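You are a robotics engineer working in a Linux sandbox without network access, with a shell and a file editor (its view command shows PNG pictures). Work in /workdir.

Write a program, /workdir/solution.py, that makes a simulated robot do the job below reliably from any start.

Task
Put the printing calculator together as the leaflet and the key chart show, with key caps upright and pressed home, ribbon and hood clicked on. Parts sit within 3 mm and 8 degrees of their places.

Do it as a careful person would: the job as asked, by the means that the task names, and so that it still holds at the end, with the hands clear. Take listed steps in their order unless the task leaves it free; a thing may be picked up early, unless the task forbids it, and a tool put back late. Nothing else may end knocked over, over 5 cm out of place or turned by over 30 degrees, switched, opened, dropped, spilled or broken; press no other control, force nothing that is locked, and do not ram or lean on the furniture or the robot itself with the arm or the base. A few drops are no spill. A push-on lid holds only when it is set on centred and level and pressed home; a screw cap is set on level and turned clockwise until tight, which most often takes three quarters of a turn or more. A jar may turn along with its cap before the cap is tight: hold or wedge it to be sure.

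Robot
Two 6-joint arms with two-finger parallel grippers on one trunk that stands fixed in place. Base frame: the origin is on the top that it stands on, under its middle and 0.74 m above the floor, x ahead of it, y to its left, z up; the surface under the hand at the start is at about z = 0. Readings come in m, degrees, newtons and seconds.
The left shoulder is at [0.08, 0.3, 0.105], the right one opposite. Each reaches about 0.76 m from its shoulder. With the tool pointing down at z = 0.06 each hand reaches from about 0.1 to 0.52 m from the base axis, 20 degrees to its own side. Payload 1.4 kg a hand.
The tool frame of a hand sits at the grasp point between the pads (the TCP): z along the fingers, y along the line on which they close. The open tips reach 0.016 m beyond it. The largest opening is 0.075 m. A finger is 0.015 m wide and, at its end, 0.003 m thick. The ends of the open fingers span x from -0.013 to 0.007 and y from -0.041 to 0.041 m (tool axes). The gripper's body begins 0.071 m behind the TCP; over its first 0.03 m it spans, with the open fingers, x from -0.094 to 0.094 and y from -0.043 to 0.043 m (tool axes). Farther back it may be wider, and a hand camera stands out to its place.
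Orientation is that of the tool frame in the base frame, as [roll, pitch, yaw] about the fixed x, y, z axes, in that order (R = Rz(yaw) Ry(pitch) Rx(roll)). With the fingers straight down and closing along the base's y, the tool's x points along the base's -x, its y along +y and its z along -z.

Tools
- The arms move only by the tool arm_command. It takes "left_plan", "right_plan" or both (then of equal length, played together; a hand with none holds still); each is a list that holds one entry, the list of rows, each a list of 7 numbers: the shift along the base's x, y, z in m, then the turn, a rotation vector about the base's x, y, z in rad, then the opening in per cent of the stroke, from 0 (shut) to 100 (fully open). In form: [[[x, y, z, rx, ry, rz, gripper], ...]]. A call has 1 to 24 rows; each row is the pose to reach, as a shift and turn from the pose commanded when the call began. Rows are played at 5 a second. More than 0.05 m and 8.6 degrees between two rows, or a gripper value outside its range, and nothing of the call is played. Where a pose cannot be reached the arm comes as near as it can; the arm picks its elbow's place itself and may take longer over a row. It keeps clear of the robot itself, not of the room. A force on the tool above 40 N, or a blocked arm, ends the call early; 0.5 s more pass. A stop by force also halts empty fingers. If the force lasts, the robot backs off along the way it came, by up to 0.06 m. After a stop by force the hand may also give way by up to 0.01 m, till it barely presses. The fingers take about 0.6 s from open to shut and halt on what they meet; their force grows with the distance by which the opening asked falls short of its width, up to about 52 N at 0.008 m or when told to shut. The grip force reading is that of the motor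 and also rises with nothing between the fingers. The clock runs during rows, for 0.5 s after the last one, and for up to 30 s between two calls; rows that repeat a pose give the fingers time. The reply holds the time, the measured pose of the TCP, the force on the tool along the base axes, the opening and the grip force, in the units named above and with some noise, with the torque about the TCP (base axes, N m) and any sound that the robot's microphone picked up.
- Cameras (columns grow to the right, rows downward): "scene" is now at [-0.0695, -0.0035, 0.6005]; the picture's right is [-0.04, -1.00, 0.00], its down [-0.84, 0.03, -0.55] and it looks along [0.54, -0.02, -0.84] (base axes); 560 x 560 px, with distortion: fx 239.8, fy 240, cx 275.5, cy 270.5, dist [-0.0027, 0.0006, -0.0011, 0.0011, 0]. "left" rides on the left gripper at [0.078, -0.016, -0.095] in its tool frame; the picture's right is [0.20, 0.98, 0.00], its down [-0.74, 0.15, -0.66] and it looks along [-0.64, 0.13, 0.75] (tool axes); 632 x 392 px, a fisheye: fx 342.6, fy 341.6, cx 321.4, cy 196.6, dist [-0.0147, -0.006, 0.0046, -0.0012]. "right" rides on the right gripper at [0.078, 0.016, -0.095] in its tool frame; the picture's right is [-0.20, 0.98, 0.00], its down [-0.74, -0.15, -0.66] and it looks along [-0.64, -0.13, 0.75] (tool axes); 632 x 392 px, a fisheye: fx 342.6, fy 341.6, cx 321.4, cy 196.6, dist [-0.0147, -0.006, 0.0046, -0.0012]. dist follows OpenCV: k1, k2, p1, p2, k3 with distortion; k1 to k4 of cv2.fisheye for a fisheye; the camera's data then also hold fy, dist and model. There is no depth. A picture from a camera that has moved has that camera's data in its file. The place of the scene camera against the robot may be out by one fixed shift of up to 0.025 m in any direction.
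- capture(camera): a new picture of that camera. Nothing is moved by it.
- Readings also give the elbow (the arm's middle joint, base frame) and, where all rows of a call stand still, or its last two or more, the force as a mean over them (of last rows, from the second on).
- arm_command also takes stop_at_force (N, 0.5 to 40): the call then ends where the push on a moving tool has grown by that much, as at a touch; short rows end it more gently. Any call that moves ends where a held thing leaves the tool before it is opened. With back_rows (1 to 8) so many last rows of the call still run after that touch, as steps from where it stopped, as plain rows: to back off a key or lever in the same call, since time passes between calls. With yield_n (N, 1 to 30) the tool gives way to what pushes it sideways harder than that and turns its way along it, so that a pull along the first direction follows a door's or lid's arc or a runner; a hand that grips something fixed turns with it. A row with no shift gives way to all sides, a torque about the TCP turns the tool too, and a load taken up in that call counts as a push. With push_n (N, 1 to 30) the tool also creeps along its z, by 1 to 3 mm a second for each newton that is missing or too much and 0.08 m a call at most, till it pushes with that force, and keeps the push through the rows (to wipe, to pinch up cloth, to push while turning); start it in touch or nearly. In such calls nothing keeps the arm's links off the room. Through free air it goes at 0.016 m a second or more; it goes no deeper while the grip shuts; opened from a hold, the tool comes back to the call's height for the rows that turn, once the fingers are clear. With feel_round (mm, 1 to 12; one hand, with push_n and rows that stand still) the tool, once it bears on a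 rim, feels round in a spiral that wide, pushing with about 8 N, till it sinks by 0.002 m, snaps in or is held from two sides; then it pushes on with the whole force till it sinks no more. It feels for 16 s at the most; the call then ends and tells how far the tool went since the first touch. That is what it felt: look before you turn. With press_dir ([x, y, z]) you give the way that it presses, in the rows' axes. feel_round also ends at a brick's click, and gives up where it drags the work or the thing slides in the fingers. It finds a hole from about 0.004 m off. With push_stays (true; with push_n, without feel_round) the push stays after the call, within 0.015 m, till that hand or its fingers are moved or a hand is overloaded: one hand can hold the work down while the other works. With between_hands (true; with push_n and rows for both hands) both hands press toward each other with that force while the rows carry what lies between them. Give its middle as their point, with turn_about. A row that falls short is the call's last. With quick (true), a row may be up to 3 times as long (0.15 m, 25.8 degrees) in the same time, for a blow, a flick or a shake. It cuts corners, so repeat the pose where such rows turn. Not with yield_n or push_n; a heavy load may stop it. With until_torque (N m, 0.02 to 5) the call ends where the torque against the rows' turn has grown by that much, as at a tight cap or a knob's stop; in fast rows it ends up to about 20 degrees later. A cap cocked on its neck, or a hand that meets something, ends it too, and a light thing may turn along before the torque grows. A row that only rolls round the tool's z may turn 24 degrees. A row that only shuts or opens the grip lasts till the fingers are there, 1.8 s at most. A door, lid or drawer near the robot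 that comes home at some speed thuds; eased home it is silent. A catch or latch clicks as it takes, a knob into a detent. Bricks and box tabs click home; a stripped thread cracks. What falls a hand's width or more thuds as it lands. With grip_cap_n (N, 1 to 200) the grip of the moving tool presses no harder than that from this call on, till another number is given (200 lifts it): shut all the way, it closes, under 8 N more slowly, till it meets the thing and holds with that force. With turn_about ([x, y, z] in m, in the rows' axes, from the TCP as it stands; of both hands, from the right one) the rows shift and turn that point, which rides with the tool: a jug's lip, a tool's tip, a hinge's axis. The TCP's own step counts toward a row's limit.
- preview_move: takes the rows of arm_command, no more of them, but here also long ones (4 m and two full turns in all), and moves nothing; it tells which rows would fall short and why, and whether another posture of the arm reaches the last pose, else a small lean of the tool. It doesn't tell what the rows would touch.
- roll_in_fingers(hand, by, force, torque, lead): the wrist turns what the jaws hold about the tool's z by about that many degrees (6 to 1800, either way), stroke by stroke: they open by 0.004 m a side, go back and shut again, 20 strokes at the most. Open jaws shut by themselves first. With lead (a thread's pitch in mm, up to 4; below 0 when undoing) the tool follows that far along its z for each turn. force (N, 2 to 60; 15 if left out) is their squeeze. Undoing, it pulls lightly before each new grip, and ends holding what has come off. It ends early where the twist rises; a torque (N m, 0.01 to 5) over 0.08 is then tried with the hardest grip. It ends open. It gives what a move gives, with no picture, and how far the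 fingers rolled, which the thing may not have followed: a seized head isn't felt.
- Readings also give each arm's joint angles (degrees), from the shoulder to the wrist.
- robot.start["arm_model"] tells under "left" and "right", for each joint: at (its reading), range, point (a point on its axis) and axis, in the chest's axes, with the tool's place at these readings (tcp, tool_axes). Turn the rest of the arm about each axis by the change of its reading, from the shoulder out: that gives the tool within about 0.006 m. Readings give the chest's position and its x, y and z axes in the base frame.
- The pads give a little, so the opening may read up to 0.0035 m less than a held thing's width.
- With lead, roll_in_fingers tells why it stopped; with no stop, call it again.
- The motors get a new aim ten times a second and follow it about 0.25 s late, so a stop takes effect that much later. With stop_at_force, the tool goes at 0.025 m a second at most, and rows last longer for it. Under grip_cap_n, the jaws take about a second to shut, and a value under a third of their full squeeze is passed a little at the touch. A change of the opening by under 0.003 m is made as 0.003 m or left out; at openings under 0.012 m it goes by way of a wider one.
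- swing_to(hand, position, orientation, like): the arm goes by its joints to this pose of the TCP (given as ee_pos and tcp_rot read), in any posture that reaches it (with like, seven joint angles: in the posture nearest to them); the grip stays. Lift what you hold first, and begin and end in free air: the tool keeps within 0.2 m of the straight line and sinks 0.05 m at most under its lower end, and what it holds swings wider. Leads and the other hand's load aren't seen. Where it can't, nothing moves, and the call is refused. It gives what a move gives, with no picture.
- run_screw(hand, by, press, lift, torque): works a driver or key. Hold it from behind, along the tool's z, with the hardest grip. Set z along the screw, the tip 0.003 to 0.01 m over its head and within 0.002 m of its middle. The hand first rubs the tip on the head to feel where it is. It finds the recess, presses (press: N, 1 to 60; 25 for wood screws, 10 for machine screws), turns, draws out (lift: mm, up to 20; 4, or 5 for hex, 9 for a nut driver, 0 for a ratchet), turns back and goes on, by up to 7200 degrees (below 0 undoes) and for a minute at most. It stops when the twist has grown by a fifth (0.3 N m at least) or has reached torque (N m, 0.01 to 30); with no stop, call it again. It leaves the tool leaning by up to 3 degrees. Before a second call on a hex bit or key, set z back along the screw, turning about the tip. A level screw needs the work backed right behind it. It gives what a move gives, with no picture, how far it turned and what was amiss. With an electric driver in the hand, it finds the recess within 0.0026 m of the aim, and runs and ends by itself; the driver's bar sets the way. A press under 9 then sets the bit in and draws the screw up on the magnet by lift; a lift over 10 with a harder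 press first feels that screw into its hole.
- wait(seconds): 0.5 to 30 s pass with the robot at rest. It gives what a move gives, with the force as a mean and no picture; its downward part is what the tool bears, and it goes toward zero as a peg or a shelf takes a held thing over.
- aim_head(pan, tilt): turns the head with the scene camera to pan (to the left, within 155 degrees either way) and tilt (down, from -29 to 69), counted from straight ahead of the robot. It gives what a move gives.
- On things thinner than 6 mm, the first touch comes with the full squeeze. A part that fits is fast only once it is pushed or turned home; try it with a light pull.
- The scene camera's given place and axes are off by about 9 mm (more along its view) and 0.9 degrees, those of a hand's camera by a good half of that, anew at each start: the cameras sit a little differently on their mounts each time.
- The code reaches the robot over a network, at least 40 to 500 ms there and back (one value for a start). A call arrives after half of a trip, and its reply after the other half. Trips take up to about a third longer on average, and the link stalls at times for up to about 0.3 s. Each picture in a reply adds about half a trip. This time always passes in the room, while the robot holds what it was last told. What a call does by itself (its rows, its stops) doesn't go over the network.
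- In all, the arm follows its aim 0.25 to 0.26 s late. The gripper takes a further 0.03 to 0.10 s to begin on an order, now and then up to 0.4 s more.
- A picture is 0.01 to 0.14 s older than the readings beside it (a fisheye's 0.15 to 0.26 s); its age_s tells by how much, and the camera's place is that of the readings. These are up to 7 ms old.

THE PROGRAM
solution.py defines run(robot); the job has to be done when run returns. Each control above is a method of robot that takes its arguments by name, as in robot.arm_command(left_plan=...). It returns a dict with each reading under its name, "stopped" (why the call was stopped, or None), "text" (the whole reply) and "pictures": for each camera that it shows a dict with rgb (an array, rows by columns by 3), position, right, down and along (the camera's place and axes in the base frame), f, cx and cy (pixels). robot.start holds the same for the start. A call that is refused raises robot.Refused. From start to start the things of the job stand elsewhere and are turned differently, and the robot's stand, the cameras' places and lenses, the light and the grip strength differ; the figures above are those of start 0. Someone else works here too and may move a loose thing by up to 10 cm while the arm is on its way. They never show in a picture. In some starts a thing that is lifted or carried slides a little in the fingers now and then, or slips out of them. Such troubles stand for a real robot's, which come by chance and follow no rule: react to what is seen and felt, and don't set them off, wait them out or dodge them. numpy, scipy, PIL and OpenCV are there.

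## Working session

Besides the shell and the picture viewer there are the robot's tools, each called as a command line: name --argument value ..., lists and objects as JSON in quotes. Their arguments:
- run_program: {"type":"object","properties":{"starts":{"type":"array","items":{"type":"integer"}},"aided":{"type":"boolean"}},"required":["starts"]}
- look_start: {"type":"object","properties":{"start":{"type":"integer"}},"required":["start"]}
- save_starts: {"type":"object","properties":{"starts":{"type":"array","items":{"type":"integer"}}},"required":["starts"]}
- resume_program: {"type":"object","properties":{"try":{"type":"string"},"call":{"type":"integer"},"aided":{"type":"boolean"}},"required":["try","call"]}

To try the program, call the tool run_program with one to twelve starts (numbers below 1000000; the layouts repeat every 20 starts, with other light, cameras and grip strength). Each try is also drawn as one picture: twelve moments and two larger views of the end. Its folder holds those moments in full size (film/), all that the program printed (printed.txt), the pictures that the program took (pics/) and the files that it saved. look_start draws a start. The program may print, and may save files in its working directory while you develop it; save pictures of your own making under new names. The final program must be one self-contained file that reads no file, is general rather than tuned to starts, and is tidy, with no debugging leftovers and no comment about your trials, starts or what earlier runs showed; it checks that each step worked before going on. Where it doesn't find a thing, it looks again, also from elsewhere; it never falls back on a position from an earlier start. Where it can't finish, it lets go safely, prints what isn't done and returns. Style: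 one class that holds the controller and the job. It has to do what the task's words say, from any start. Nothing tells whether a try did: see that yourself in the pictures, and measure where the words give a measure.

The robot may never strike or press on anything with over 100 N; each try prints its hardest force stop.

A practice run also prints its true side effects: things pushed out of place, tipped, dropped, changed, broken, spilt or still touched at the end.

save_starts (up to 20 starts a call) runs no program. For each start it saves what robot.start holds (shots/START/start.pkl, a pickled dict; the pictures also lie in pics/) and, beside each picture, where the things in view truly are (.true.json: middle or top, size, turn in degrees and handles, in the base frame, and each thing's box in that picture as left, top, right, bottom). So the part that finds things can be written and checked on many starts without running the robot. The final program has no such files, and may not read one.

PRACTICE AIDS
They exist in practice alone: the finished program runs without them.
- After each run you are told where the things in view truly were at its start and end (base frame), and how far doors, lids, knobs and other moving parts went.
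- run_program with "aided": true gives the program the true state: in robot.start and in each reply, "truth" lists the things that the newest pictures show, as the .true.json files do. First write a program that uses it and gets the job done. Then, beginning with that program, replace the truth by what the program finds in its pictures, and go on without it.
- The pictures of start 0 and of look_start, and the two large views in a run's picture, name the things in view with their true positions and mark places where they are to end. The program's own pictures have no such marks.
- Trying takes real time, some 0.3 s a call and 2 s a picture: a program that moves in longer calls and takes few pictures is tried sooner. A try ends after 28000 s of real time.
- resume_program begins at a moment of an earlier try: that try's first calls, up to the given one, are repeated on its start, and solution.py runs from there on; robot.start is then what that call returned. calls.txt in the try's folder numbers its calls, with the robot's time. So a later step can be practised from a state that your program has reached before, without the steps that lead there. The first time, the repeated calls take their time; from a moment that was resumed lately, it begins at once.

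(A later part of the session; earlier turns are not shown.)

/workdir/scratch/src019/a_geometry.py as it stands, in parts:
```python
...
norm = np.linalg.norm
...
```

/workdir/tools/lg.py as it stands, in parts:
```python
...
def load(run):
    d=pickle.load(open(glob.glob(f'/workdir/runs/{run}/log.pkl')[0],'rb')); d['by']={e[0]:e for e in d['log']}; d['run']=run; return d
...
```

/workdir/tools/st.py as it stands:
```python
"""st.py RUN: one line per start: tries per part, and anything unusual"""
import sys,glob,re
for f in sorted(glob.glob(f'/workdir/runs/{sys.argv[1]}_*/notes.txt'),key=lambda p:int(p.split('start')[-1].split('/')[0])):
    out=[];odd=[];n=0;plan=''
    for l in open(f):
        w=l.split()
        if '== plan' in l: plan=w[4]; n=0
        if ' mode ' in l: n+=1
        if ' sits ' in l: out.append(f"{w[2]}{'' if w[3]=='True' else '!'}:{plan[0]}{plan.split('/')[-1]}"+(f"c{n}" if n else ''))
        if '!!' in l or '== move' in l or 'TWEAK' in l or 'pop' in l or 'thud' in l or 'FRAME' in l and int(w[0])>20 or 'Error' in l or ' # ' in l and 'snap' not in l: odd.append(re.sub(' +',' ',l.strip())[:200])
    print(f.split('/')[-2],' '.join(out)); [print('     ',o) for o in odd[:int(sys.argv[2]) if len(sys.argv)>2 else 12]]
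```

run_program --starts '[0,1,6,14]' --aided true

```text
start 0: the program ran to its end; ended at 7136 s after 4522 calls; force stops 0; side effects: tenkey six is still touched; picture: runs/021_start0/film.png
truly, at the start (base frame, m): paper roll middle [0.34, -0.185, 0.028], turned -90.0 degrees; zero key cap middle [0.226, 0.244, 0.011], turned -98.0 degrees; one key cap middle [0.344, 0.244, 0.011], turned -91.0 degrees; two key cap middle [0.255, -0.17, 0.011], turned 6.0 degrees; three key cap middle [0.404, 0.184, 0.011], turned -94.0 degrees; four key cap middle [0.284, 0.244, 0.011], turned -177.0 degrees; five key cap middle [0.404, 0.304, 0.011], turned -97.0 degrees; six key cap middle [0.255, -0.29, 0.011], turned -90.0 degrees; seven key cap middle [0.344, 0.184, 0.011], turned 7.0 degrees; eight key cap middle [0.255, -0.23, 0.011], turned -93.0 degrees; nine key cap middle [0.344, 0.304, 0.011], turned -176.0 degrees; total key cap middle [0.284, 0.184, 0.011], turned -96.0 degrees; plus key cap middle [0.404, 0.244, 0.011], turned -89.0 degrees; minus key cap middle [0.284, 0.304, 0.011], turned 8.0 degrees; ribbon cassette middle [0.34, -0.285, 0.012], turned -90.0 degrees; printer hood middle [0.423, -0.23, 0.016], turned -90.0 degrees
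truly, at the end (base frame, m): paper roll middle [0.457, 0.001, 0.078], turned -90.0 degrees; zero key cap middle [0.226, 0.244, 0.011], turned -98.0 degrees; one key cap middle [0.344, 0.244, 0.011], turned -91.0 degrees; two key cap middle [0.255, -0.17, 0.011], turned 6.0 degrees; three key cap middle [0.404, 0.184, 0.011], turned -94.0 degrees; four key cap middle [0.307, 0.052, 0.052], turned -90.0 degrees; five key cap middle [0.307, 0.021, 0.052], turned -90.0 degrees; six key cap middle [0.265, -0.432, 0.133], turned -180.0 degrees; seven key cap middle [0.338, 0.052, 0.058], turned -91.0 degrees; eight key cap middle [0.338, 0.021, 0.058], turned -90.0 degrees; nine key cap middle [0.338, -0.01, 0.058], turned -89.0 degrees; total key cap middle [0.284, 0.184, 0.011], turned -96.0 degrees; plus key cap middle [0.404, 0.244, 0.011], turned -89.0 degrees; minus key cap middle [0.338, -0.05, 0.058], turned -89.0 degrees; printer hood middle [0.389, 0.0, 0.062], turned -90.0 degrees; key tray middle [0.324, 0.244, 0.006], turned -90.0 degrees
setback: 6 has slipped out of the fingers
setback: 6 does not lie between the fingers
setback: 6 is not to be found within reach
setback: 6 is not to be found within reach
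setback: 6 does not lie between the fingers
setback: 6 does not lie between the fingers
setback: 6 is not to be found within reach
setback: 6 is not to be found within reach
setback: 6 is not to be found within reach
setback: 6 is not to be found within reach
setback: 6 is not to be found within reach
setback: 6 is not to be found within reach
setback: 6 could not be fitted
not done, still to be fitted: 6 + 1 2 3 T 0
calls 4522 pictures 1002 cpu 2727 clock 7135.4

start 1: the program ran to its end; ended at 1493 s after 672 calls; force stops 0; side effects: none; picture: runs/021_start1/film.png
truly, at the start (base frame, m): paper roll middle [0.34, -0.235, 0.028], turned -90.0 degrees; zero key cap middle [0.242, 0.18, 0.011], turned -98.0 degrees; one key cap middle [0.36, 0.18, 0.011], turned -91.0 degrees; two key cap middle [0.255, -0.22, 0.011], turned 6.0 degrees; three key cap middle [0.42, 0.12, 0.011], turned -94.0 degrees; four key cap middle [0.3, 0.18, 0.011], turned -177.0 degrees; five key cap middle [0.42, 0.24, 0.011], turned -97.0 degrees; six key cap middle [0.255, -0.34, 0.011], turned -90.0 degrees; seven key cap middle [0.36, 0.12, 0.011], turned 7.0 degrees; eight key cap middle [0.255, -0.28, 0.011], turned -93.0 degrees; nine key cap middle [0.36, 0.24, 0.011], turned -176.0 degrees; total key cap middle [0.3, 0.12, 0.011], turned -96.0 degrees; plus key cap middle [0.42, 0.18, 0.011], turned -89.0 degrees; minus key cap middle [0.3, 0.24, 0.011], turned 8.0 degrees; ribbon cassette middle [0.34, -0.335, 0.012], turned -90.0 degrees; printer hood middle [0.423, -0.28, 0.016], turned -90.0 degrees
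truly, at the end (base frame, m): paper roll middle [0.458, -0.05, 0.078], turned -90.0 degrees; zero key cap middle [0.245, -0.029, 0.04], turned -90.0 degrees; one key cap middle [0.276, 0.002, 0.046], turned -90.0 degrees; two key cap middle [0.276, -0.029, 0.046], turned -90.0 degrees; three key cap middle [0.276, -0.06, 0.046], turned -90.0 degrees; four key cap middle [0.307, 0.002, 0.052], turned -90.0 degrees; five key cap middle [0.307, -0.029, 0.052], turned -90.0 degrees; six key cap middle [0.307, -0.06, 0.052], turned -90.0 degrees; seven key cap middle [0.338, 0.002, 0.058], turned -90.0 degrees; eight key cap middle [0.338, -0.029, 0.058], turned -90.0 degrees; nine key cap middle [0.338, -0.06, 0.058], turned -89.0 degrees; total key cap middle [0.276, -0.1, 0.046], turned -90.0 degrees; plus key cap middle [0.307, -0.1, 0.052], turned -90.0 degrees; minus key cap middle [0.338, -0.1, 0.058], turned -90.0 degrees; printer hood middle [0.389, -0.05, 0.062], turned -90.0 degrees; hood tray middle [0.34, -0.28, 0.006], turned -90.0 degrees
setback: 4 has slipped out of the fingers
setback: 6 has slipped out of the fingers
setback: 1 has slipped out of the fingers
the calculator is put together
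calls 672 pictures 193 cpu 403 clock 1492.5

start 6: the program ran to its end; ended at 1779 s after 781 calls; force stops 1, the hardest at 45 N; side effects: none; picture: runs/021_start6/film.png
truly, at the start (base frame, m): paper roll middle [0.34, -0.135, 0.028], turned -90.0 degrees; zero key cap middle [0.23, 0.314, 0.011], turned -98.0 degrees; one key cap middle [0.348, 0.315, 0.011], turned -91.0 degrees; two key cap middle [0.255, -0.12, 0.011], turned 6.0 degrees; three key cap middle [0.408, 0.255, 0.011], turned -94.0 degrees; four key cap middle [0.288, 0.314, 0.011], turned -177.0 degrees; five key cap middle [0.408, 0.375, 0.011], turned -97.0 degrees; six key cap middle [0.255, -0.24, 0.011], turned -90.0 degrees; seven key cap middle [0.348, 0.255, 0.011], turned 7.0 degrees; eight key cap middle [0.255, -0.18, 0.011], turned -93.0 degrees; nine key cap middle [0.348, 0.375, 0.011], turned -176.0 degrees; total key cap middle [0.288, 0.254, 0.011], turned -96.0 degrees; plus key cap middle [0.408, 0.315, 0.011], turned -89.0 degrees; minus key cap middle [0.288, 0.374, 0.011], turned 8.0 degrees; ribbon cassette middle [0.34, -0.235, 0.012], turned -90.0 degrees; printer hood middle [0.423, -0.18, 0.016], turned -90.0 degrees
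truly, at the end (base frame, m): paper roll middle [0.457, 0.052, 0.078], turned -90.0 degrees; zero key cap middle [0.245, 0.071, 0.04], turned -90.0 degrees; one key cap middle [0.276, 0.102, 0.046], turned -91.0 degrees; two key cap middle [0.276, 0.071, 0.046], turned -90.0 degrees; three key cap middle [0.276, 0.04, 0.046], turned -90.0 degrees; four key cap middle [0.307, 0.102, 0.052], turned -89.0 degrees; five key cap middle [0.307, 0.071, 0.052], turned -90.0 degrees; six key cap middle [0.307, 0.04, 0.052], turned -89.0 degrees; seven key cap middle [0.338, 0.102, 0.058], turned -90.0 degrees; eight key cap middle [0.338, 0.071, 0.058], turned -90.0 degrees; nine key cap middle [0.338, 0.04, 0.058], turned -90.0 degrees; total key cap middle [0.276, 0.0, 0.046], turned -90.0 degrees; plus key cap middle [0.307, 0.0, 0.052], turned -90.0 degrees; minus key cap middle [0.338, 0.0, 0.058], turned -90.0 degrees; printer hood middle [0.389, 0.05, 0.062], turned -90.0 degrees; key tray middle [0.328, 0.314, 0.006], turned -90.0 degrees
setback: 9 has slipped out of the fingers
setback: 4 has slipped out of the fingers
setback: 6 has slipped out of the fingers
setback: T has slipped out of the fingers
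setback: stopped in row 3 (left hand): the force on the tool passed its limit at 45 N (the readings are from after the stop); the commanded pose is now the measured one
the calculator is put together
calls 781 pictures 216 cpu 442 clock 1778.4

start 14: the program ran to its end; ended at 4862 s after 2318 calls; force stops 1, the hardest at 45 N; side effects: none; picture: runs/021_start14/film.png
truly, at the start (base frame, m): paper roll middle [0.34, -0.285, 0.028], turned -90.0 degrees; zero key cap middle [0.241, 0.156, 0.011], turned -98.0 degrees; one key cap middle [0.359, 0.156, 0.011], turned -91.0 degrees; two key cap middle [0.255, -0.27, 0.011], turned 6.0 degrees; three key cap middle [0.42, 0.096, 0.011], turned -94.0 degrees; four key cap middle [0.299, 0.156, 0.011], turned -177.0 degrees; five key cap middle [0.419, 0.216, 0.011], turned -97.0 degrees; six key cap middle [0.255, -0.39, 0.011], turned -90.0 degrees; seven key cap middle [0.36, 0.096, 0.011], turned 7.0 degrees; eight key cap middle [0.255, -0.33, 0.011], turned -93.0 degrees; nine key cap middle [0.359, 0.216, 0.011], turned -176.0 degrees; total key cap middle [0.3, 0.096, 0.011], turned -96.0 degrees; plus key cap middle [0.419, 0.156, 0.011], turned -89.0 degrees; minus key cap middle [0.299, 0.216, 0.011], turned 8.0 degrees; ribbon cassette middle [0.34, -0.385, 0.012], turned -90.0 degrees; printer hood middle [0.423, -0.33, 0.016], turned -90.0 degrees
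truly, at the end (base frame, m): paper roll middle [0.457, -0.1, 0.078], turned -90.0 degrees; zero key cap middle [0.242, 0.156, 0.011], turned -98.0 degrees; one key cap middle [0.36, 0.156, 0.011], turned -91.0 degrees; two key cap middle [0.255, -0.269, 0.011], turned 6.0 degrees; three key cap middle [0.42, 0.096, 0.011], turned -94.0 degrees; four key cap middle [0.307, -0.048, 0.052], turned -91.0 degrees; five key cap middle [0.307, -0.079, 0.052], turned -90.0 degrees; six key cap middle [0.028, -0.06, 0.009], turned 127.0 degrees; seven key cap middle [0.338, -0.048, 0.058], turned -90.0 degrees; eight key cap middle [0.338, -0.079, 0.058], turned -91.0 degrees; nine key cap middle [0.338, -0.11, 0.058], turned -90.0 degrees; total key cap middle [0.3, 0.096, 0.011], turned -96.0 degrees; plus key cap middle [0.42, 0.156, 0.011], turned -89.0 degrees; minus key cap middle [0.338, -0.15, 0.058], turned -90.0 degrees; printer hood middle [0.389, -0.1, 0.062], turned -90.0 degrees; hood tray middle [0.34, -0.33, 0.006], turned -90.0 degrees
setback: 6 has slipped out of the fingers
setback: stopped in row 2 (right hand): the force on the tool passed its limit at 45 N (the readings are from after the stop); the commanded pose is now the measured one
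setback: the fingers do not get round 6
setback: stopped in row 4 (right hand): the held thing left the tool; the commanded pose is now the measured one
setback: 6 does not lie between the fingers
setback: 6 is not to be found within reach
setback: 6 does not lie between the fingers
setback: 6 is askew between the fingers
setback: 6 is not to be found within reach
setback: 6 does not lie between the fingers
setback: 6 is not to be found within reach
setback: 6 is not to be found within reach
setback: 6 could not be fitted
not done, still to be fitted: 6 + 1 2 3 T 0
calls 2318 pictures 711 cpu 1737 clock 4862.2
```

```bash
cd /workdir; python tools/st.py 021 26 | cut -c1-190
```

```text
021_start0 ribbon:r10c1 hood:r10c1 roll:r30c1 7:l5c1 8:r10c1 9:l10c3 -:l20c4 4:l5c2 5:l5c2
      244 TWEAK slip 6 carry 0.67
      246 !! set_on 6 has slipped out of the fingers
      919 == move 6 None [-260.88 -280.51 10.53] [ 0. 0. 82.69] None
      1012 !! pick_up 6 does not lie between the fingers
      1632 == move 6 None [-256.11 -277.15 10.45] [ 0. 0. 83.67] None
      1850 == move 6 None [-43.6 52.53 52.96] [-177. 12.21 -88.24] None
      1903 !! approach 6 is not to be found within reach
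      2222 !! approach 6 is not to be found within reach
      2308 !! pick_up 6 does not lie between the fingers
      2387 !! pick_up 6 does not lie between the fingers
      2741 !! approach 6 is not to be found within reach
      3115 !! approach 6 is not to be found within reach
      3466 !! approach 6 is not to be found within reach
      3803 !! approach 6 is not to be found within reach
      4178 !! approach 6 is not to be found within reach
      4521 !! approach 6 is not to be found within reach
021_start1 ribbon:r10c1 hood:r20c1 roll:r10c1 7:l10c1 8:r10c1 9:l20c3 -:l20c3 4:l0c1 5:l10c1 6:r20c1 +:l20c2 1:l0c1 2:r5c2 3:l10c1 T:l20c1 0:l10c1
      246 TWEAK slip 4 carry 0.76
      248 !! set_on 4 has slipped out of the fingers
      366 == move 4 l180/12 spare 24 merit -2 [-76.91 147.02 10.99] [-165.46 89.45 -70.49] tool -85/13 -> 90/-36 at [-30. 244.49 14.24] left 17
      436 TWEAK slip 6 carry 0.99
      438 !! set_on 6 has slipped out of the fingers
      457 == move 6 r90/0 spare 24 merit 6 [-77.24 -33.05 37.66] [-1.33 -2.13 18.75] tool 109/-1 -> 90/0 at [ -90. -245. 10.3] left 0
      527 TWEAK slip 1 carry 0.4
      529 !! set_on 1 has slipped out of the fingers
      540 == move 1 l-0/-12 spare 24 merit 16 [ -2.8 174.14 13.27] [-74.04 89.59 -50.89] tool 23/-12 -> -0/36 at [ 30.51 190. 14.24] left 8
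021_start6 ribbon:r20c1 hood:r20c1 roll:r30c1 7:l5c2 8:r20c5 9:r20c1 -:l10c2 4:r20c2 5:l5c1 6:r20c1 +:l10c1 1:l5c1 2:r10c1 3:l5c1 T:l20c1 0:l0c1
      165 # arm_command stopped in row 7 (left hand): the held thing left the tool; the commanded pose is now the measured one ['stopped in row 7 (left hand): the held thing left the tool; t
      165 !! creep 9 has slipped out of the fingers
      165 !! set_on 9 has slipped out of the fingers
      177 == move 9 r-0/-12 spare 24 merit -31 [-31.81 -10.67 50.06] [-178.8 -50.56 176.38] tool -3/27 -> 90/-12 at [ -30. -245. 12.3] left 40
      200 == move 9 r-0/36 spare 24 merit 16 [ -28.94 -243.78 11.59] [-25.31 -89.6 114.29] tool 89/36 -> -0/-24 at [ -31.9 -245. 13.61] left 5
      270 TWEAK slip 4 creep 0.61
      272 !! creep 4 has slipped out of the fingers
      272 !! set_on 4 has slipped out of the fingers
      284 == move 4 r-0/0 spare 24 merit -32 [-62.76 51.31 44.04] [176.27 52.49 -4.85] tool 178/-37 -> 90/0 at [ -90. -245. 12.3] left 40
      308 == move 4 r-0/-24 spare 24 merit 18 [ -91.37 -245.35 11.76] [-171.29 89.6 -82.37] tool 89/-24 -> -0/36 at [ -88.62 -245. 13.61] left 5
      380 TWEAK slip 6 carry 0.88
      382 !! set_on 6 has slipped out of the fingers
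      395 == move 6 r90/0 spare 10 merit 4 [-45.5 -32.75 43.63] [ 1.11 0.02 -0.14] tool 90/1 -> 90/0 at [ -30. -245. 10.3] left 0
      525 TWEAK slip T carry 0.56
      527 !! set_on T has slipped out of the fingers
      550 == move T l-0/-36 spare 24 merit 3 [-70.46 70.19 42.75] [-19.74 68.1 66.87] tool 85/-15 -> -0/24 at [-88.1 190. 13.61] left 5
      561 # arm_command stopped in row 3 (left hand): the force on the tool passed its limit at 45 N (the readings are from after the stop); the commanded pose is now the mea ['stopped in ro
      561 !! pick_up stopped in row 3 (left hand): the force on the tool passed its limit at 45 N (the readings are from after the stop); the commanded pose is now the measured one
      679 == move T l-90/24 spare 24 merit -35 [-76.19 70.62 44.57] [25.64 57.66 23.71] tool -96/9 -> 0/24 at [-90. 190. 12.3] left 40
      708 == move T l-0/-24 spare 24 merit 15 [-88.06 191.51 13.06] [-173.57 89.67 -82.83] tool 91/-24 -> -0/24 at [-88.82 190. 14.24] left 8
021_start14 ribbon:r10c1 hood:r10c1 roll:r0c1 7:r20c1 8:r5c12 8:r5c12 9:l30c8 -:l30c1 4:l10c2 5:l20c2
      230 !! tips True
      345 TWEAK slip 6 carry 0.68
      347 !! set_on 6 has slipped out of the fingers
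      364 == move 6 r-0/36 spare 16 merit -3 [-14.05 -97.26 8.47] [-136.23 -89.67 -120.53] tool 103/36 -> -0/-24 at [ -91.9 -245. 13.61] left 5
      370 # arm_command stopped in row 2 (right hand): the force on the tool passed its limit at 45 N (the readings are from after the stop); the commanded pose is now the me ['stopped in ro
      370 !! pick_up stopped in row 2 (right hand): the force on the tool passed its limit at 45 N (the readings are from after the stop); the commanded pose is now the measured one
      387 == move 6 r180/-36 spare 24 merit -7 [-14.66 -96.86 7.54] [-106.21 -89.88 -150.44] tool -77/-36 -> 90/36 at [ -30. -242.92 12.56] left 12
      399 !! pick_up the fingers do not get round 6
      592 # arm_command stopped in row 4 (right hand): the held thing left the tool; the commanded pose is now the measured one ['stopped in row 4 (right hand): the held thing left the tool;
      592 !! approach stopped in row 4 (right hand): the held thing left the tool; the commanded pose is now the measured one
      664 == move 6 r-0/12 spare 24 merit -8 [96.85 90.47 61.55] [ -91.38 -63.6 -178.4 ] tool 90/13 -> -90/-36 at [ 30. -244.49 14.24] left 17
      669 !! pick_up 6 does not lie between the fingers
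      840 == move 6 None [-42.89 22.73 46.59] [ -13.04 -55.15 -165.43] None
      1031 !! approach 6 is not to be found within reach
      1108 == move 6 l-0/-12 spare 24 merit -3 [141.32 131.78 20.98] [-0.91 57.16 -2.1 ] tool -1/21 -> -0/36 at [ 33.48 300. 14.24] left 8
      1115 !! pick_up 6 does not lie between the fingers
      1179 == move 6 l-0/-24 spare 10 merit -45 [138.36 102.32 24.8 ] [ -94.29 -58.88 -173.55] tool 91/-21 -> 90/-24 at [-30. 245. 12.3] left 40
      1194 !! pick_up 6 is askew between the fingers
      1555 !! approach 6 is not to be found within reach
      1577 == move 6 l-0/-12 spare 10 merit -8 [140.17 102.2 30.73] [-6.99 58.32 -6.56] tool -1/19 -> -0/36 at [-26.52 245. 14.24] left 8
      1582 !! pick_up 6 does not lie between the fingers
      1957 !! approach 6 is not to be found within reach
      2203 == move 6 None [-11.13 -9.68 56.29] [-2.95 -1.69 90.3 ] None
      2317 !! approach 6 is not to be found within reach
```

```bash
cd /workdir && python - <<'E'
import sys; sys.path.insert(0,'/workdir/tools')
from lg import *
def show(run,a,b,nm,hand):
    d=load(run)
    for n in range(a,b):
        _,name,k,r=d['by'][n]
        if name=='preview_move': continue
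        print(n,name[:7],k.get('camera',''),r.get(hand+'_opening'),r.get(hand+'_grasp_force'),r.get(hand+'_ft_force'),r.get(hand+'_ee_pos'),r.get(hand+'_tcp_rot'),[(t['centre'],t.get('tilt'),t['yaw']) for t in r.get('truth',[]) if t['name'].startswith(nm)])
show('021_start0',240,254,'six','right'); print()
show('021_start14',343,404,'six','right')
E
```

```text
240 arm_com  0.0411 0.1 [-0.1, 0.0, 0.0] [0.2558, -0.2876, 0.0245] [178.3, 7.2, 179.5] [([0.255, -0.29, 0.011], 0, -90.0)]
241 capture right None None None None None [([0.255, -0.29, 0.011], 0, -90.0)]
242 arm_com  0.0162 52.3 [0.5, 0.5, 0.1] [0.2548, -0.2881, 0.0233] [178.3, 7.1, 179.8] [([0.255, -0.29, 0.011], 0, -91.0)]
243 arm_com  0.0162 51.8 [-1.8, -0.2, -1.0] [0.255, -0.288, 0.0412] [178.4, 6.8, 179.9] [([0.255, -0.289, 0.029], 0, -90.0)]
244 arm_com  0.0252 0.1 [-1.2, -0.5, -0.3] [0.2861, -0.0869, 0.0783] [176.6, 5.9, 179.7] [([0.291, -0.1, 0.007], 0, -91.0)]
245 arm_com  0.0252 0.1 [2.5, 1.4, 0.2] [0.2865, -0.0865, 0.0971] [176.8, 5.5, 179.7] [([0.291, -0.1, 0.007], 0, -91.0)]
246 arm_com  0.0 37.9 [-0.7, -0.6, -0.6] [0.2868, -0.0868, 0.097] [176.9, 5.5, 179.7] [([0.291, -0.1, 0.007], 0, -91.0)]
248 arm_com  0.0 37.8 [0.4, -0.6, 0.6] [0.2678, -0.0869, 0.1349] [177.1, 1.1, 180.0] [([0.291, -0.1, 0.007], 0, -91.0)]
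249 capture right None None None None None [([0.291, -0.1, 0.007], 0, -91.0)]
250 arm_com  0.0 37.8 [-0.1, 1.0, -0.8] [0.2588, -0.4363, 0.1503] [-179.5, 12.4, -178.9] [([0.291, -0.1, 0.007], 0, -91.0)]
253 arm_com  0.0 37.3 [-0.9, -0.5, -0.3] [0.2589, -0.4364, 0.1504] [-179.5, 12.4, -178.9] [([0.291, -0.1, 0.007], 0, -91.0)]

343 arm_com  0.0163 49.9 [-1.2, -0.4, -0.7] [0.2581, -0.3892, 0.0202] [178.6, 3.4, 177.0] [([0.255, -0.391, 0.012], 0, -91.0)]
344 arm_com  0.0163 50.3 [0.0, -0.2, -0.7] [0.2578, -0.3884, 0.0374] [178.6, 3.1, 177.0] [([0.254, -0.39, 0.029], 0, -91.0)]
345 arm_com  0.0252 0.0 [-0.3, -1.2, -0.8] [0.2909, -0.2005, 0.0744] [179.4, 3.2, 177.1] [([0.335, -0.197, 0.009], 90, 118.0)]
346 arm_com  0.0252 0.1 [-0.5, 0.0, 0.4] [0.292, -0.199, 0.0932] [179.6, 2.8, 177.1] [([0.335, -0.197, 0.009], 90, 118.0)]
347 arm_com  0.0 36.7 [0.7, 0.5, -0.4] [0.292, -0.1991, 0.094] [179.5, 3.0, 177.0] [([0.335, -0.197, 0.009], 90, 118.0)]
349 arm_com  0.0 35.9 [-0.5, -0.1, -0.3] [0.2716, -0.201, 0.1316] [-179.9, -1.9, 177.6] [([0.335, -0.197, 0.009], 90, 118.0)]
350 capture right None None None None None [([0.335, -0.197, 0.009], 90, 118.0)]
352 arm_com  0.0 35.9 [0.7, -0.2, 0.0] [0.3573, -0.1733, 0.1231] [178.8, 7.9, 177.7] [([0.335, -0.197, 0.009], 90, 118.0)]
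353 capture right None None None None None [([0.335, -0.197, 0.009], 90, 118.0)]
355 arm_com  0.0 36.6 [1.8, -0.8, 0.0] [0.3601, -0.1794, 0.1161] [178.2, 9.6, -107.9] [([0.335, -0.197, 0.009], 90, 118.0)]
356 capture right None None None None None [([0.335, -0.197, 0.009], 90, 118.0)]
358 arm_com  0.0 36.6 [-0.6, 0.7, 0.2] [0.3368, -0.1959, 0.0714] [179.3, 8.5, 178.2] [([0.335, -0.197, 0.009], 90, 118.0)]
359 capture right None None None None None [([0.335, -0.197, 0.009], 90, 118.0)]
361 arm_com  0.0 35.8 [0.1, 0.0, 0.1] [0.333, -0.2018, 0.0684] [178.7, 0.0, -107.9] [([0.335, -0.197, 0.009], 90, 118.0)]
362 capture right None None None None None [([0.335, -0.197, 0.009], 90, 118.0)]
365 arm_com  0.033 0.0 [0.4, -1.5, 1.9] [0.3344, -0.2009, 0.0578] [177.7, 36.9, -79.9] [([0.335, -0.197, 0.009], 90, 118.0)]
366 capture right None None None None None [([0.335, -0.197, 0.009], 90, 118.0)]
367 arm_com  0.0326 0.1 [-1.6, -3.6, 11.8] [0.3345, -0.2008, 0.0562] [178.2, 38.8, -80.7] [([0.335, -0.197, 0.009], 90, 118.0)]
368 arm_com  0.0323 0.1 [-7.3, -11.2, 30.1] [0.3324, -0.2014, 0.0499] [178.2, 39.7, -81.3] [([0.335, -0.197, 0.009], 90, 118.0)]
369 capture right None None None None None [([0.335, -0.197, 0.009], 90, 118.0)]
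370 arm_com  0.033 0.1 [-0.1, -0.8, 1.0] [0.3296, -0.1999, 0.0574] [177.4, 41.1, -82.8] [([0.335, -0.197, 0.009], 90, 118.0)]
372 arm_com  0.0 38.4 [-1.7, -0.4, -0.2] [0.3175, -0.1988, 0.1241] [179.5, -3.0, 178.0] [([0.335, -0.197, 0.009], 90, 118.0)]
373 capture right None None None None None [([0.335, -0.197, 0.009], 90, 118.0)]
375 arm_com  0.0 39.0 [1.2, -0.1, 0.6] [0.4893, -0.2909, 0.0808] [178.8, 23.3, 177.6] [([0.335, -0.197, 0.009], 90, 118.0)]
376 capture right None None None None None [([0.335, -0.197, 0.009], 90, 118.0)]
378 arm_com  0.0 38.4 [-3.7, 1.5, -1.1] [0.4888, -0.2929, 0.0775] [177.5, 25.4, -108.4] [([0.335, -0.197, 0.009], 90, 118.0)]
379 capture right None None None None None [([0.335, -0.197, 0.009], 90, 118.0)]
381 arm_com  0.0 38.7 [0.3, -0.3, -0.1] [0.3372, -0.201, 0.0688] [179.0, 8.2, 177.4] [([0.335, -0.197, 0.009], 90, 118.0)]
382 capture right None None None None None [([0.335, -0.197, 0.009], 90, 118.0)]
384 arm_com  0.0 38.2 [0.4, 0.3, -0.1] [0.333, -0.2035, 0.0668] [178.5, 9.7, -107.6] [([0.335, -0.197, 0.009], 90, 118.0)]
385 capture right None None None None None [([0.335, -0.197, 0.009], 90, 118.0)]
388 arm_com  0.0415 0.1 [1.9, 0.1, 0.5] [0.3403, -0.2018, 0.1301] [179.2, -36.2, 108.3] [([0.335, -0.197, 0.009], 90, 118.0)]
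389 arm_com  0.0415 0.1 [0.1, 0.6, 0.8] [0.3412, -0.2033, 0.0559] [-177.2, -37.1, 99.8] [([0.335, -0.197, 0.009], 90, 118.0)]
390 capture right None None None None None [([0.335, -0.197, 0.009], 90, 118.0)]
391 arm_com  0.0415 0.0 [-2.9, -1.5, 0.1] [0.3395, -0.2012, 0.0395] [-177.0, -37.3, 99.5] [([0.335, -0.197, 0.009], 90, 118.0)]
392 arm_com  0.0415 0.1 [1.1, -2.1, 3.5] [0.3397, -0.2013, 0.0253] [-176.6, -37.4, 99.1] [([0.335, -0.197, 0.009], 90, 118.0)]
393 capture right None None None None None [([0.335, -0.197, 0.009], 90, 118.0)]
394 arm_com  0.0415 0.1 [0.0, -1.9, 5.6] [0.34, -0.2014, 0.0252] [-176.3, -38.2, 99.0] [([0.335, -0.197, 0.009], 90, 118.0)]
395 capture right None None None None None [([0.335, -0.197, 0.009], 90, 118.0)]
396 arm_com  0.0415 0.1 [1.3, -3.0, 7.9] [0.3406, -0.202, 0.0251] [-176.9, -39.0, 99.0] [([0.335, -0.197, 0.009], 90, 118.0)]
397 capture right None None None None None [([0.335, -0.197, 0.009], 90, 118.0)]
398 arm_com  0.0415 0.1 [2.0, -6.1, 11.9] [0.3404, -0.2022, 0.0241] [-176.8, -38.6, 98.8] [([0.335, -0.197, 0.009], 90, 118.0)]
399 capture right None None None None None [([0.335, -0.197, 0.009], 90, 118.0)]
401 arm_com  0.0163 50.3 [0.2, 0.2, 0.8] [0.3071, -0.1961, 0.1084] [-178.4, 0.1, 178.4] [([0.312, -0.196, 0.094], 51, 179.0)]
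402 capture right None None None None None [([0.312, -0.196, 0.094], 51, 179.0)]
```

```bash
cd /workdir && awk '$1>=246 && $1<=330' runs/021_start0/notes.txt | sed 's/  */ /g' | cut -c1-200 | head -40; python - <<'E'
import sys; sys.path.insert(0,'/workdir/tools')
from lg import *
d=load('021_start0'); last=None
for n,name,k,r in d['log']:
    for t in r.get('truth',[]):
        if t['name'].startswith('six') and n>243:
            c=np.array(t['centre'])
            if last is None or norm(c-last)>0.004 and n<1100: print(n,name,c,t.get('tilt'),r.get('right_opening'),r.get('right_ee_pos')); last=c
print([(m['n'],m['by']) for m in d['views'] if 246<m['n']<300])
E
python tools/sv.py 021_start0 249,254,257,260
```

```text
246 !! set_on 6 has slipped out of the fingers
249 scan 6:0.89 2:0.89 3:0.81
252 == plan 6 l-90/10 spare 24 merit 33 [ -60.07 -100.75 9.68] [ 0. 0. -2.73]
254 scan 
258 scan 2:0.90 6:0.87 6:0.77
261 == plan 6 l-90/10 spare 24 merit 33 [ -60.33 -101.27 9.73] [0. 0. 0.78]
263 scan 
267 scan 6:0.92 2:0.90
270 == plan 6 l-90/10 spare 24 merit 33 [ -59.34 -101.01 9.54] [ 0. 0. -0.33]
272 scan 
276 scan 2:0.90 6:0.87
279 == plan 6 l-90/10 spare 24 merit 33 [ -60.49 -100.86 9.98] [0. 0. 1.51]
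281 scan 
284 scan 6:0.93 2:0.88 T:0.84 0:0.84 6:0.81 6:0.74 +:0.72
286 == plan 6 l-90/5 spare 24 merit 33 [-59.85 -98.83 9.73] [0. 0. 0.48]
288 scan 
291 scan 6:0.90 T:0.88 3:0.85 1:0.83 +:0.78
293 == plan 6 l-90/5 spare 24 merit 33 [-58.79 -98.02 10.06] [0. 0. 0.04]
295 scan 
299 scan 
299 suspects [[-9.0, -75.0, 53.0], [139.0, -210.0, 18.0], [140.0, -242.0, 18.0], [43.0, -74.0, 54.0], [11.0, -76.0, 58.0]]
305 tumbled 0.46 0.62 [-18.76 -71.99 48.97] [-24.05 -65.13 112.26]
311 tumbled 0.54 0.69 [ 138.89 -212.86 24.04] [-5.2 50.14 -5.96]
315 scan 6:0.91 2:0.86 0:0.80 T:0.76 6:0.70 +:0.57
317 == plan 6 l-90/10 spare 24 merit 33 [-63.34 -99.72 10.37] [ 0. 0. -2.12]
319 scan 
323 scan 2:0.88 6:0.89
326 == plan 6 l-90/10 spare 24 merit 33 [ -60.54 -104.39 9.74] [ 0. 0. -0.42]
328 scan 6:0.59
244 arm_command [ 0.29 -0.1   0.01] 0 0.0252 [0.2861, -0.0869, 0.0783]
1014 arm_command [ 0.29 -0.1   0.01] 0 0.0 [0.2641, -0.0972, 0.1311]
[(249, 'survey'), (254, 'look_near'), (258, 'survey'), (263, 'look_near'), (267, 'survey'), (272, 'look_near'), (276, 'survey'), (281, 'look_near'), (284, 'survey'), (288, 'look_near'), (291, 'survey'), (295, 'look_near'), (299, 'survey')]
```

View /workdir/scratch/o.png

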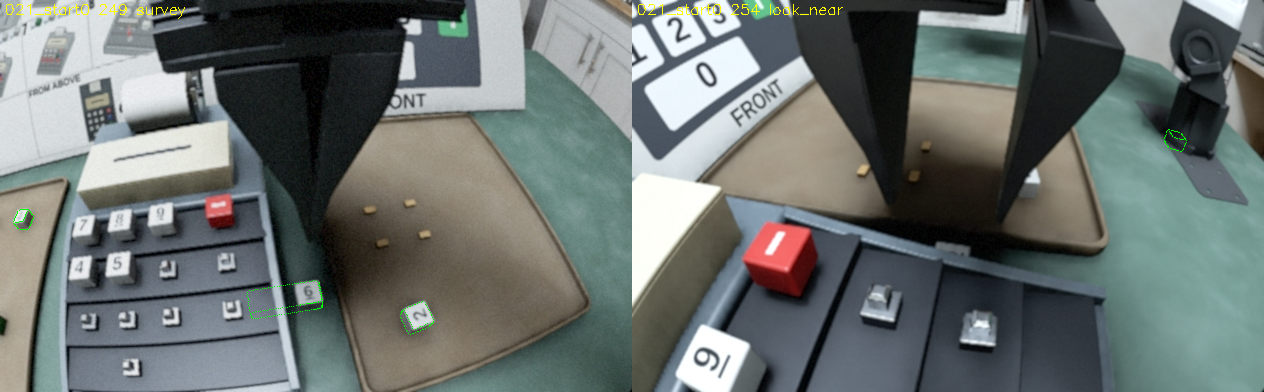

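```bash
cd /workdir && awk '/== plan 8/{p=1} /== plan -/{p=0} p' runs/021_start14/notes.txt | grep -v ' mode \|scan' | sed 's/  */ /g; s/\[ /[/g' | cut -c1-150; awk '/== plan 8/{p=1} /== plan 9/{p=0} p' runs/021_start6/notes.txt | grep -v ' mode \|scan' | sed 's/  */ /g; s/\[ /[/g' | cut -c1-150
```

```text
174 == plan 8 r-0/5 spare 24 merit 38 [-94.71 -230.86 10.12] [0. 0. -2.96]
181 picked q 0.88 0.88 [0.43 -0.35 -0.47] 16.3
183 off [3. 0.29 29.18 0.26 -3.3 -0.15] inhand [0.1 -0.09 -1.07 -3.53] q 0.92 0.84 reg 0.76 596 F [-0.9, -1.4, 0.0]
185 off [-0.71 -0.45 13.52 -0.17 0.07 0.41] inhand [0.1 -0.14 -1. -3.36] q 0.94 0.88 reg 0.76 613 F [-0.2, -0.3, 1.0]
187 off [-0.31 -0.01 4.26 -0.06 0. -0.41] inhand [0.09 -0.07 -0.95 -2.8 ] q 0.96 0.87 reg 0.78 610 F [1.5, 0.4, 8.5]
187 felt [-1.69 0.21 6. ]
189 off [0.14 0.35 1.83 -0.33 -0.38 0.42] inhand [1.37 0.19 -2.74 -3.6 ] q 0.92 0.85 reg 0.77 599 F [1.1, 1.0, 4.4]
191 pressed False
191 felt [-2.32 0.73 4.96]
193 off [-1.5 0.51 5.82 -0.13 -2.18 0.43] inhand [3.66 1. -6.18 -5.63] q 0.68 0.80 reg 0.76 598 F [0.7, 1.0, 4.3]
193 felt [-1.64 0.53 6. ]
195 off [1.35 -0.04 10.29 -0.1 -1.22 0.28] inhand [3.89 1.08 -6.36 -6.31] q 0.69 0.77 reg 0.77 590 F [1.2, 1.4, 6.7]
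195 felt [3.72 -0.4 7.08]
197 off [-0.96 0.62 6.22 0.71 0.61 -0.28] inhand [1.6 0.23 -2.97 -5.52] q 0.82 0.79 reg 0.77 604 F [0.6, 0.4, 6.3]
197 felt [-0.8 0.6 6. ]
199 off [0.48 0.24 3.59 0.45 2.08 -0.03] inhand [1.36 0.15 -2.46 -3.37] q 0.94 0.85 reg 0.78 622 F [1.4, 0.1, 3.9]
201 pressed False
201 felt [-1.26 0.53 6. ]
203 off [-1.12 0.45 5.63 0.36 2.78 -0.12] inhand [2.93 0.69 -4.67 -1.8 ] q 0.78 0.89 reg 0.77 607 F [1.9, 0.6, 5.7]
203 felt [-1.39 0.5 6. ]
205 off [0.37 -0.06 8.08 0.54 0.37 0.07] inhand [3.11 0.78 -4.97 -1.11] q 0.69 0.89 reg 0.78 603 F [1.0, 1.1, 7.6]
205 felt [2.1 -0.35 6. ]
207 off [0.09 0.13 1.63 -0.01 -0.37 0.26] inhand [1.51 0.37 -2.87 -1.92] q 0.67 0.88 reg 0.77 609 F [-0.1, -0.8, 1.9]
209 pressed False
211 off [0.03 0.18 1.88 0.04 0.07 -0.14] inhand [1.53 0.38 -2.86 -1.84] q 0.68 0.89 reg 0.78 618 F [-0.9, -0.1, 2.7]
213 pressed False
213 felt [-2.49 0.64 4.96]
215 off [-0.39 -1.36 9.11 -0.06 1.53 -0.03] inhand [3.78 1.06 -5.86 -0.43] q 0.74 0.86 reg 0.78 602 F [2.4, 1.4, 7.5]
215 felt [2.12 -1.82 6.03]
217 off [0.01 0.29 1.1 0.2 -0.46 0.11] inhand [1.47 0.43 -2.78 -1.42] q 0.66 0.89 reg 0.77 611 F [1.1, 1.1, 4.1]
219 pressed False
223 sits 8 True [0.68 -0.44 -0.24 0.02 -1.47 -1.15] q 0.99 0.86 reg 0.72 565
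229 # arm_command None ['heard: snap']
229 pressed True
230 !! tips True
231 sits 8 True [0.42 0.02 -0.96 -0.67 -1.72 -1.47] q 0.99 0.89 reg 0.72 578
234 == plan 9 l-0/30 spare 24 merit 35 [8.3 319.92 10.48] [0. 0. -85.56]
243 picked q 0.88 0.83 [-1.64 -0.5 0.13] 16.3
245 off [2.6 0.79 30.44 0.67 0.31 -0.85] inhand [-1.89 0.53 -0.71 0.57] q 1.00 0.82 reg 0.67 402 F [-0.3, 0.2, 1.2]
247 off [-0.23 -0.01 9.75 0.71 -0.24 -0.07] inhand [-1.85 0.62 -0.84 -0.17] q 0.95 0.81 reg 0.64 471 F [0.6, -1.3, 0.9]
249 off [0.22 -0.88 5.83 -0.72 -0.65 0.13] inhand [-1.88 0.58 -0.83 -0.11] q 1.00 0.82 reg 0.62 462 F [-0.1, -1.1, 4.1]
249 felt [-0.13 -0.94 6. ]
251 off [0.23 -0.56 5.99 -0.23 -0.17 -0.01] inhand [-1.68 0.47 -1.12 -0.06] q 1.00 0.84 reg 0.61 461 F [-0.4, -0.6, 3.9]
251 felt [0.21 -0.57 6. ]
253 off [-0.35 0.09 6.06 0.17 -0.11 -0.48] inhand [-1.69 0.39 -1.11 -0. ] q 1.00 0.84 reg 0.62 468 F [0.9, -1.6, 4.3]
253 felt [-0.23 0.11 6. ]
255 off [0.57 -0.06 5.93 0.08 0.15 0.24] inhand [-1.78 0.48 -0.98 0.07] q 0.98 0.84 reg 0.62 466 F [0.1, -0.2, 3.7]
255 felt [0.42 -0.09 6. ]
257 off [-0.11 -0.56 5.91 0.03 0.22 0.3 ] inhand [-1.72 0.47 -1.08 0.05] q 0.98 0.83 reg 0.60 450 F [0.5, -1.1, 4.5]
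257 felt [-0.29 -0.59 6. ]
259 off [0.09 0.6 5.99 -0.1 -0.02 0.47] inhand [-1.63 0.44 -1.21 0.09] q 1.00 0.84 reg 0.62 464 F [0.7, -1.3, 3.2]
259 felt [0.06 0.6 6. ]
261 off [1.65 0.18 3.83 0.14 -0.15 -0.02] inhand [-1.65 0.42 -1.17 0.26] q 1.00 0.85 reg 0.61 454 F [0.3, -1.2, 1.3]
261 felt [-1.91 -0.44 5.54]
263 off [-1.74 -0.75 2.09 0.84 1.03 0.62] inhand [0.59 -0.55 -4.22 1.03] q 0.85 0.81 reg 0.60 446 F [0.8, -1.0, 3.0]
264 # arm_command None ['heard: snap']
264 pressed True
268 sits 9 True [1.54 0.33 -0.73 0.15 1.04 -0.08] q 0.88 0.89 reg 0.60 337
122 == plan 8 r-0/20 spare 24 merit 36 [-95.27 -232.69 10.78] [0. 0. -2.86]
129 picked q 0.79 0.89 [-0.17 -0.6 0.19] 15.9
131 off [1.76 0.17 29.15 0.55 0.61 0. ] inhand [-1.54 -0.06 -1.57 0.65] q 1.00 0.78 reg 0.71 598 F [-2.1, -2.5, -3.1]
133 off [1.15 0.59 10.39 -0.14 -0.67 0.17] inhand [-1.5 -0.16 -1.75 -0.3 ] q 0.91 0.84 reg 0.66 615 F [0.5, 0.1, 0.3]
135 off [0.61 2.28 6.03 1.03 -0.88 -0.16] inhand [-1.45 -0.05 -1.75 -0.35] q 0.98 0.81 reg 0.65 596 F [1.2, -0.1, 3.9]
135 felt [0.66 2.28 6. ]
137 off [-0.3 -0.19 6. -0.64 -0.29 0.16] inhand [-1.5 0. -1.77 -0.55] q 0.91 0.76 reg 0.65 595 F [0.4, 0.8, 4.4]
137 felt [-0.3 -0.19 6. ]
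139 off [-0.31 -0.33 6.09 -0.09 0.03 -0.06] inhand [-1.49 0.05 -1.78 -0.47] q 0.93 0.82 reg 0.64 597 F [-0.6, 0.1, 3.6]
139 felt [-0.16 -0.36 6. ]
141 off [-0.05 -0.27 6. -0.25 -0.28 -0.13] inhand [-1.56 0.09 -1.65 -0.56] q 0.93 0.83 reg 0.65 606 F [1.6, 0.2, 5.0]
141 felt [-0.05 -0.27 6. ]
143 off [1.51 0.17 0.56 -0.67 0.2 -0.2 ] inhand [-1.6 0.1 -1.68 -0.57] q 0.91 0.81 reg 0.64 582 F [0.0, -0.5, 1.7]
144 # arm_command None ['heard: snap']
144 pressed True
148 sits 8 True [1.46 -0.53 -1.05 -0.18 0.82 -1.35] q 0.79 0.87 reg 0.68 550
```

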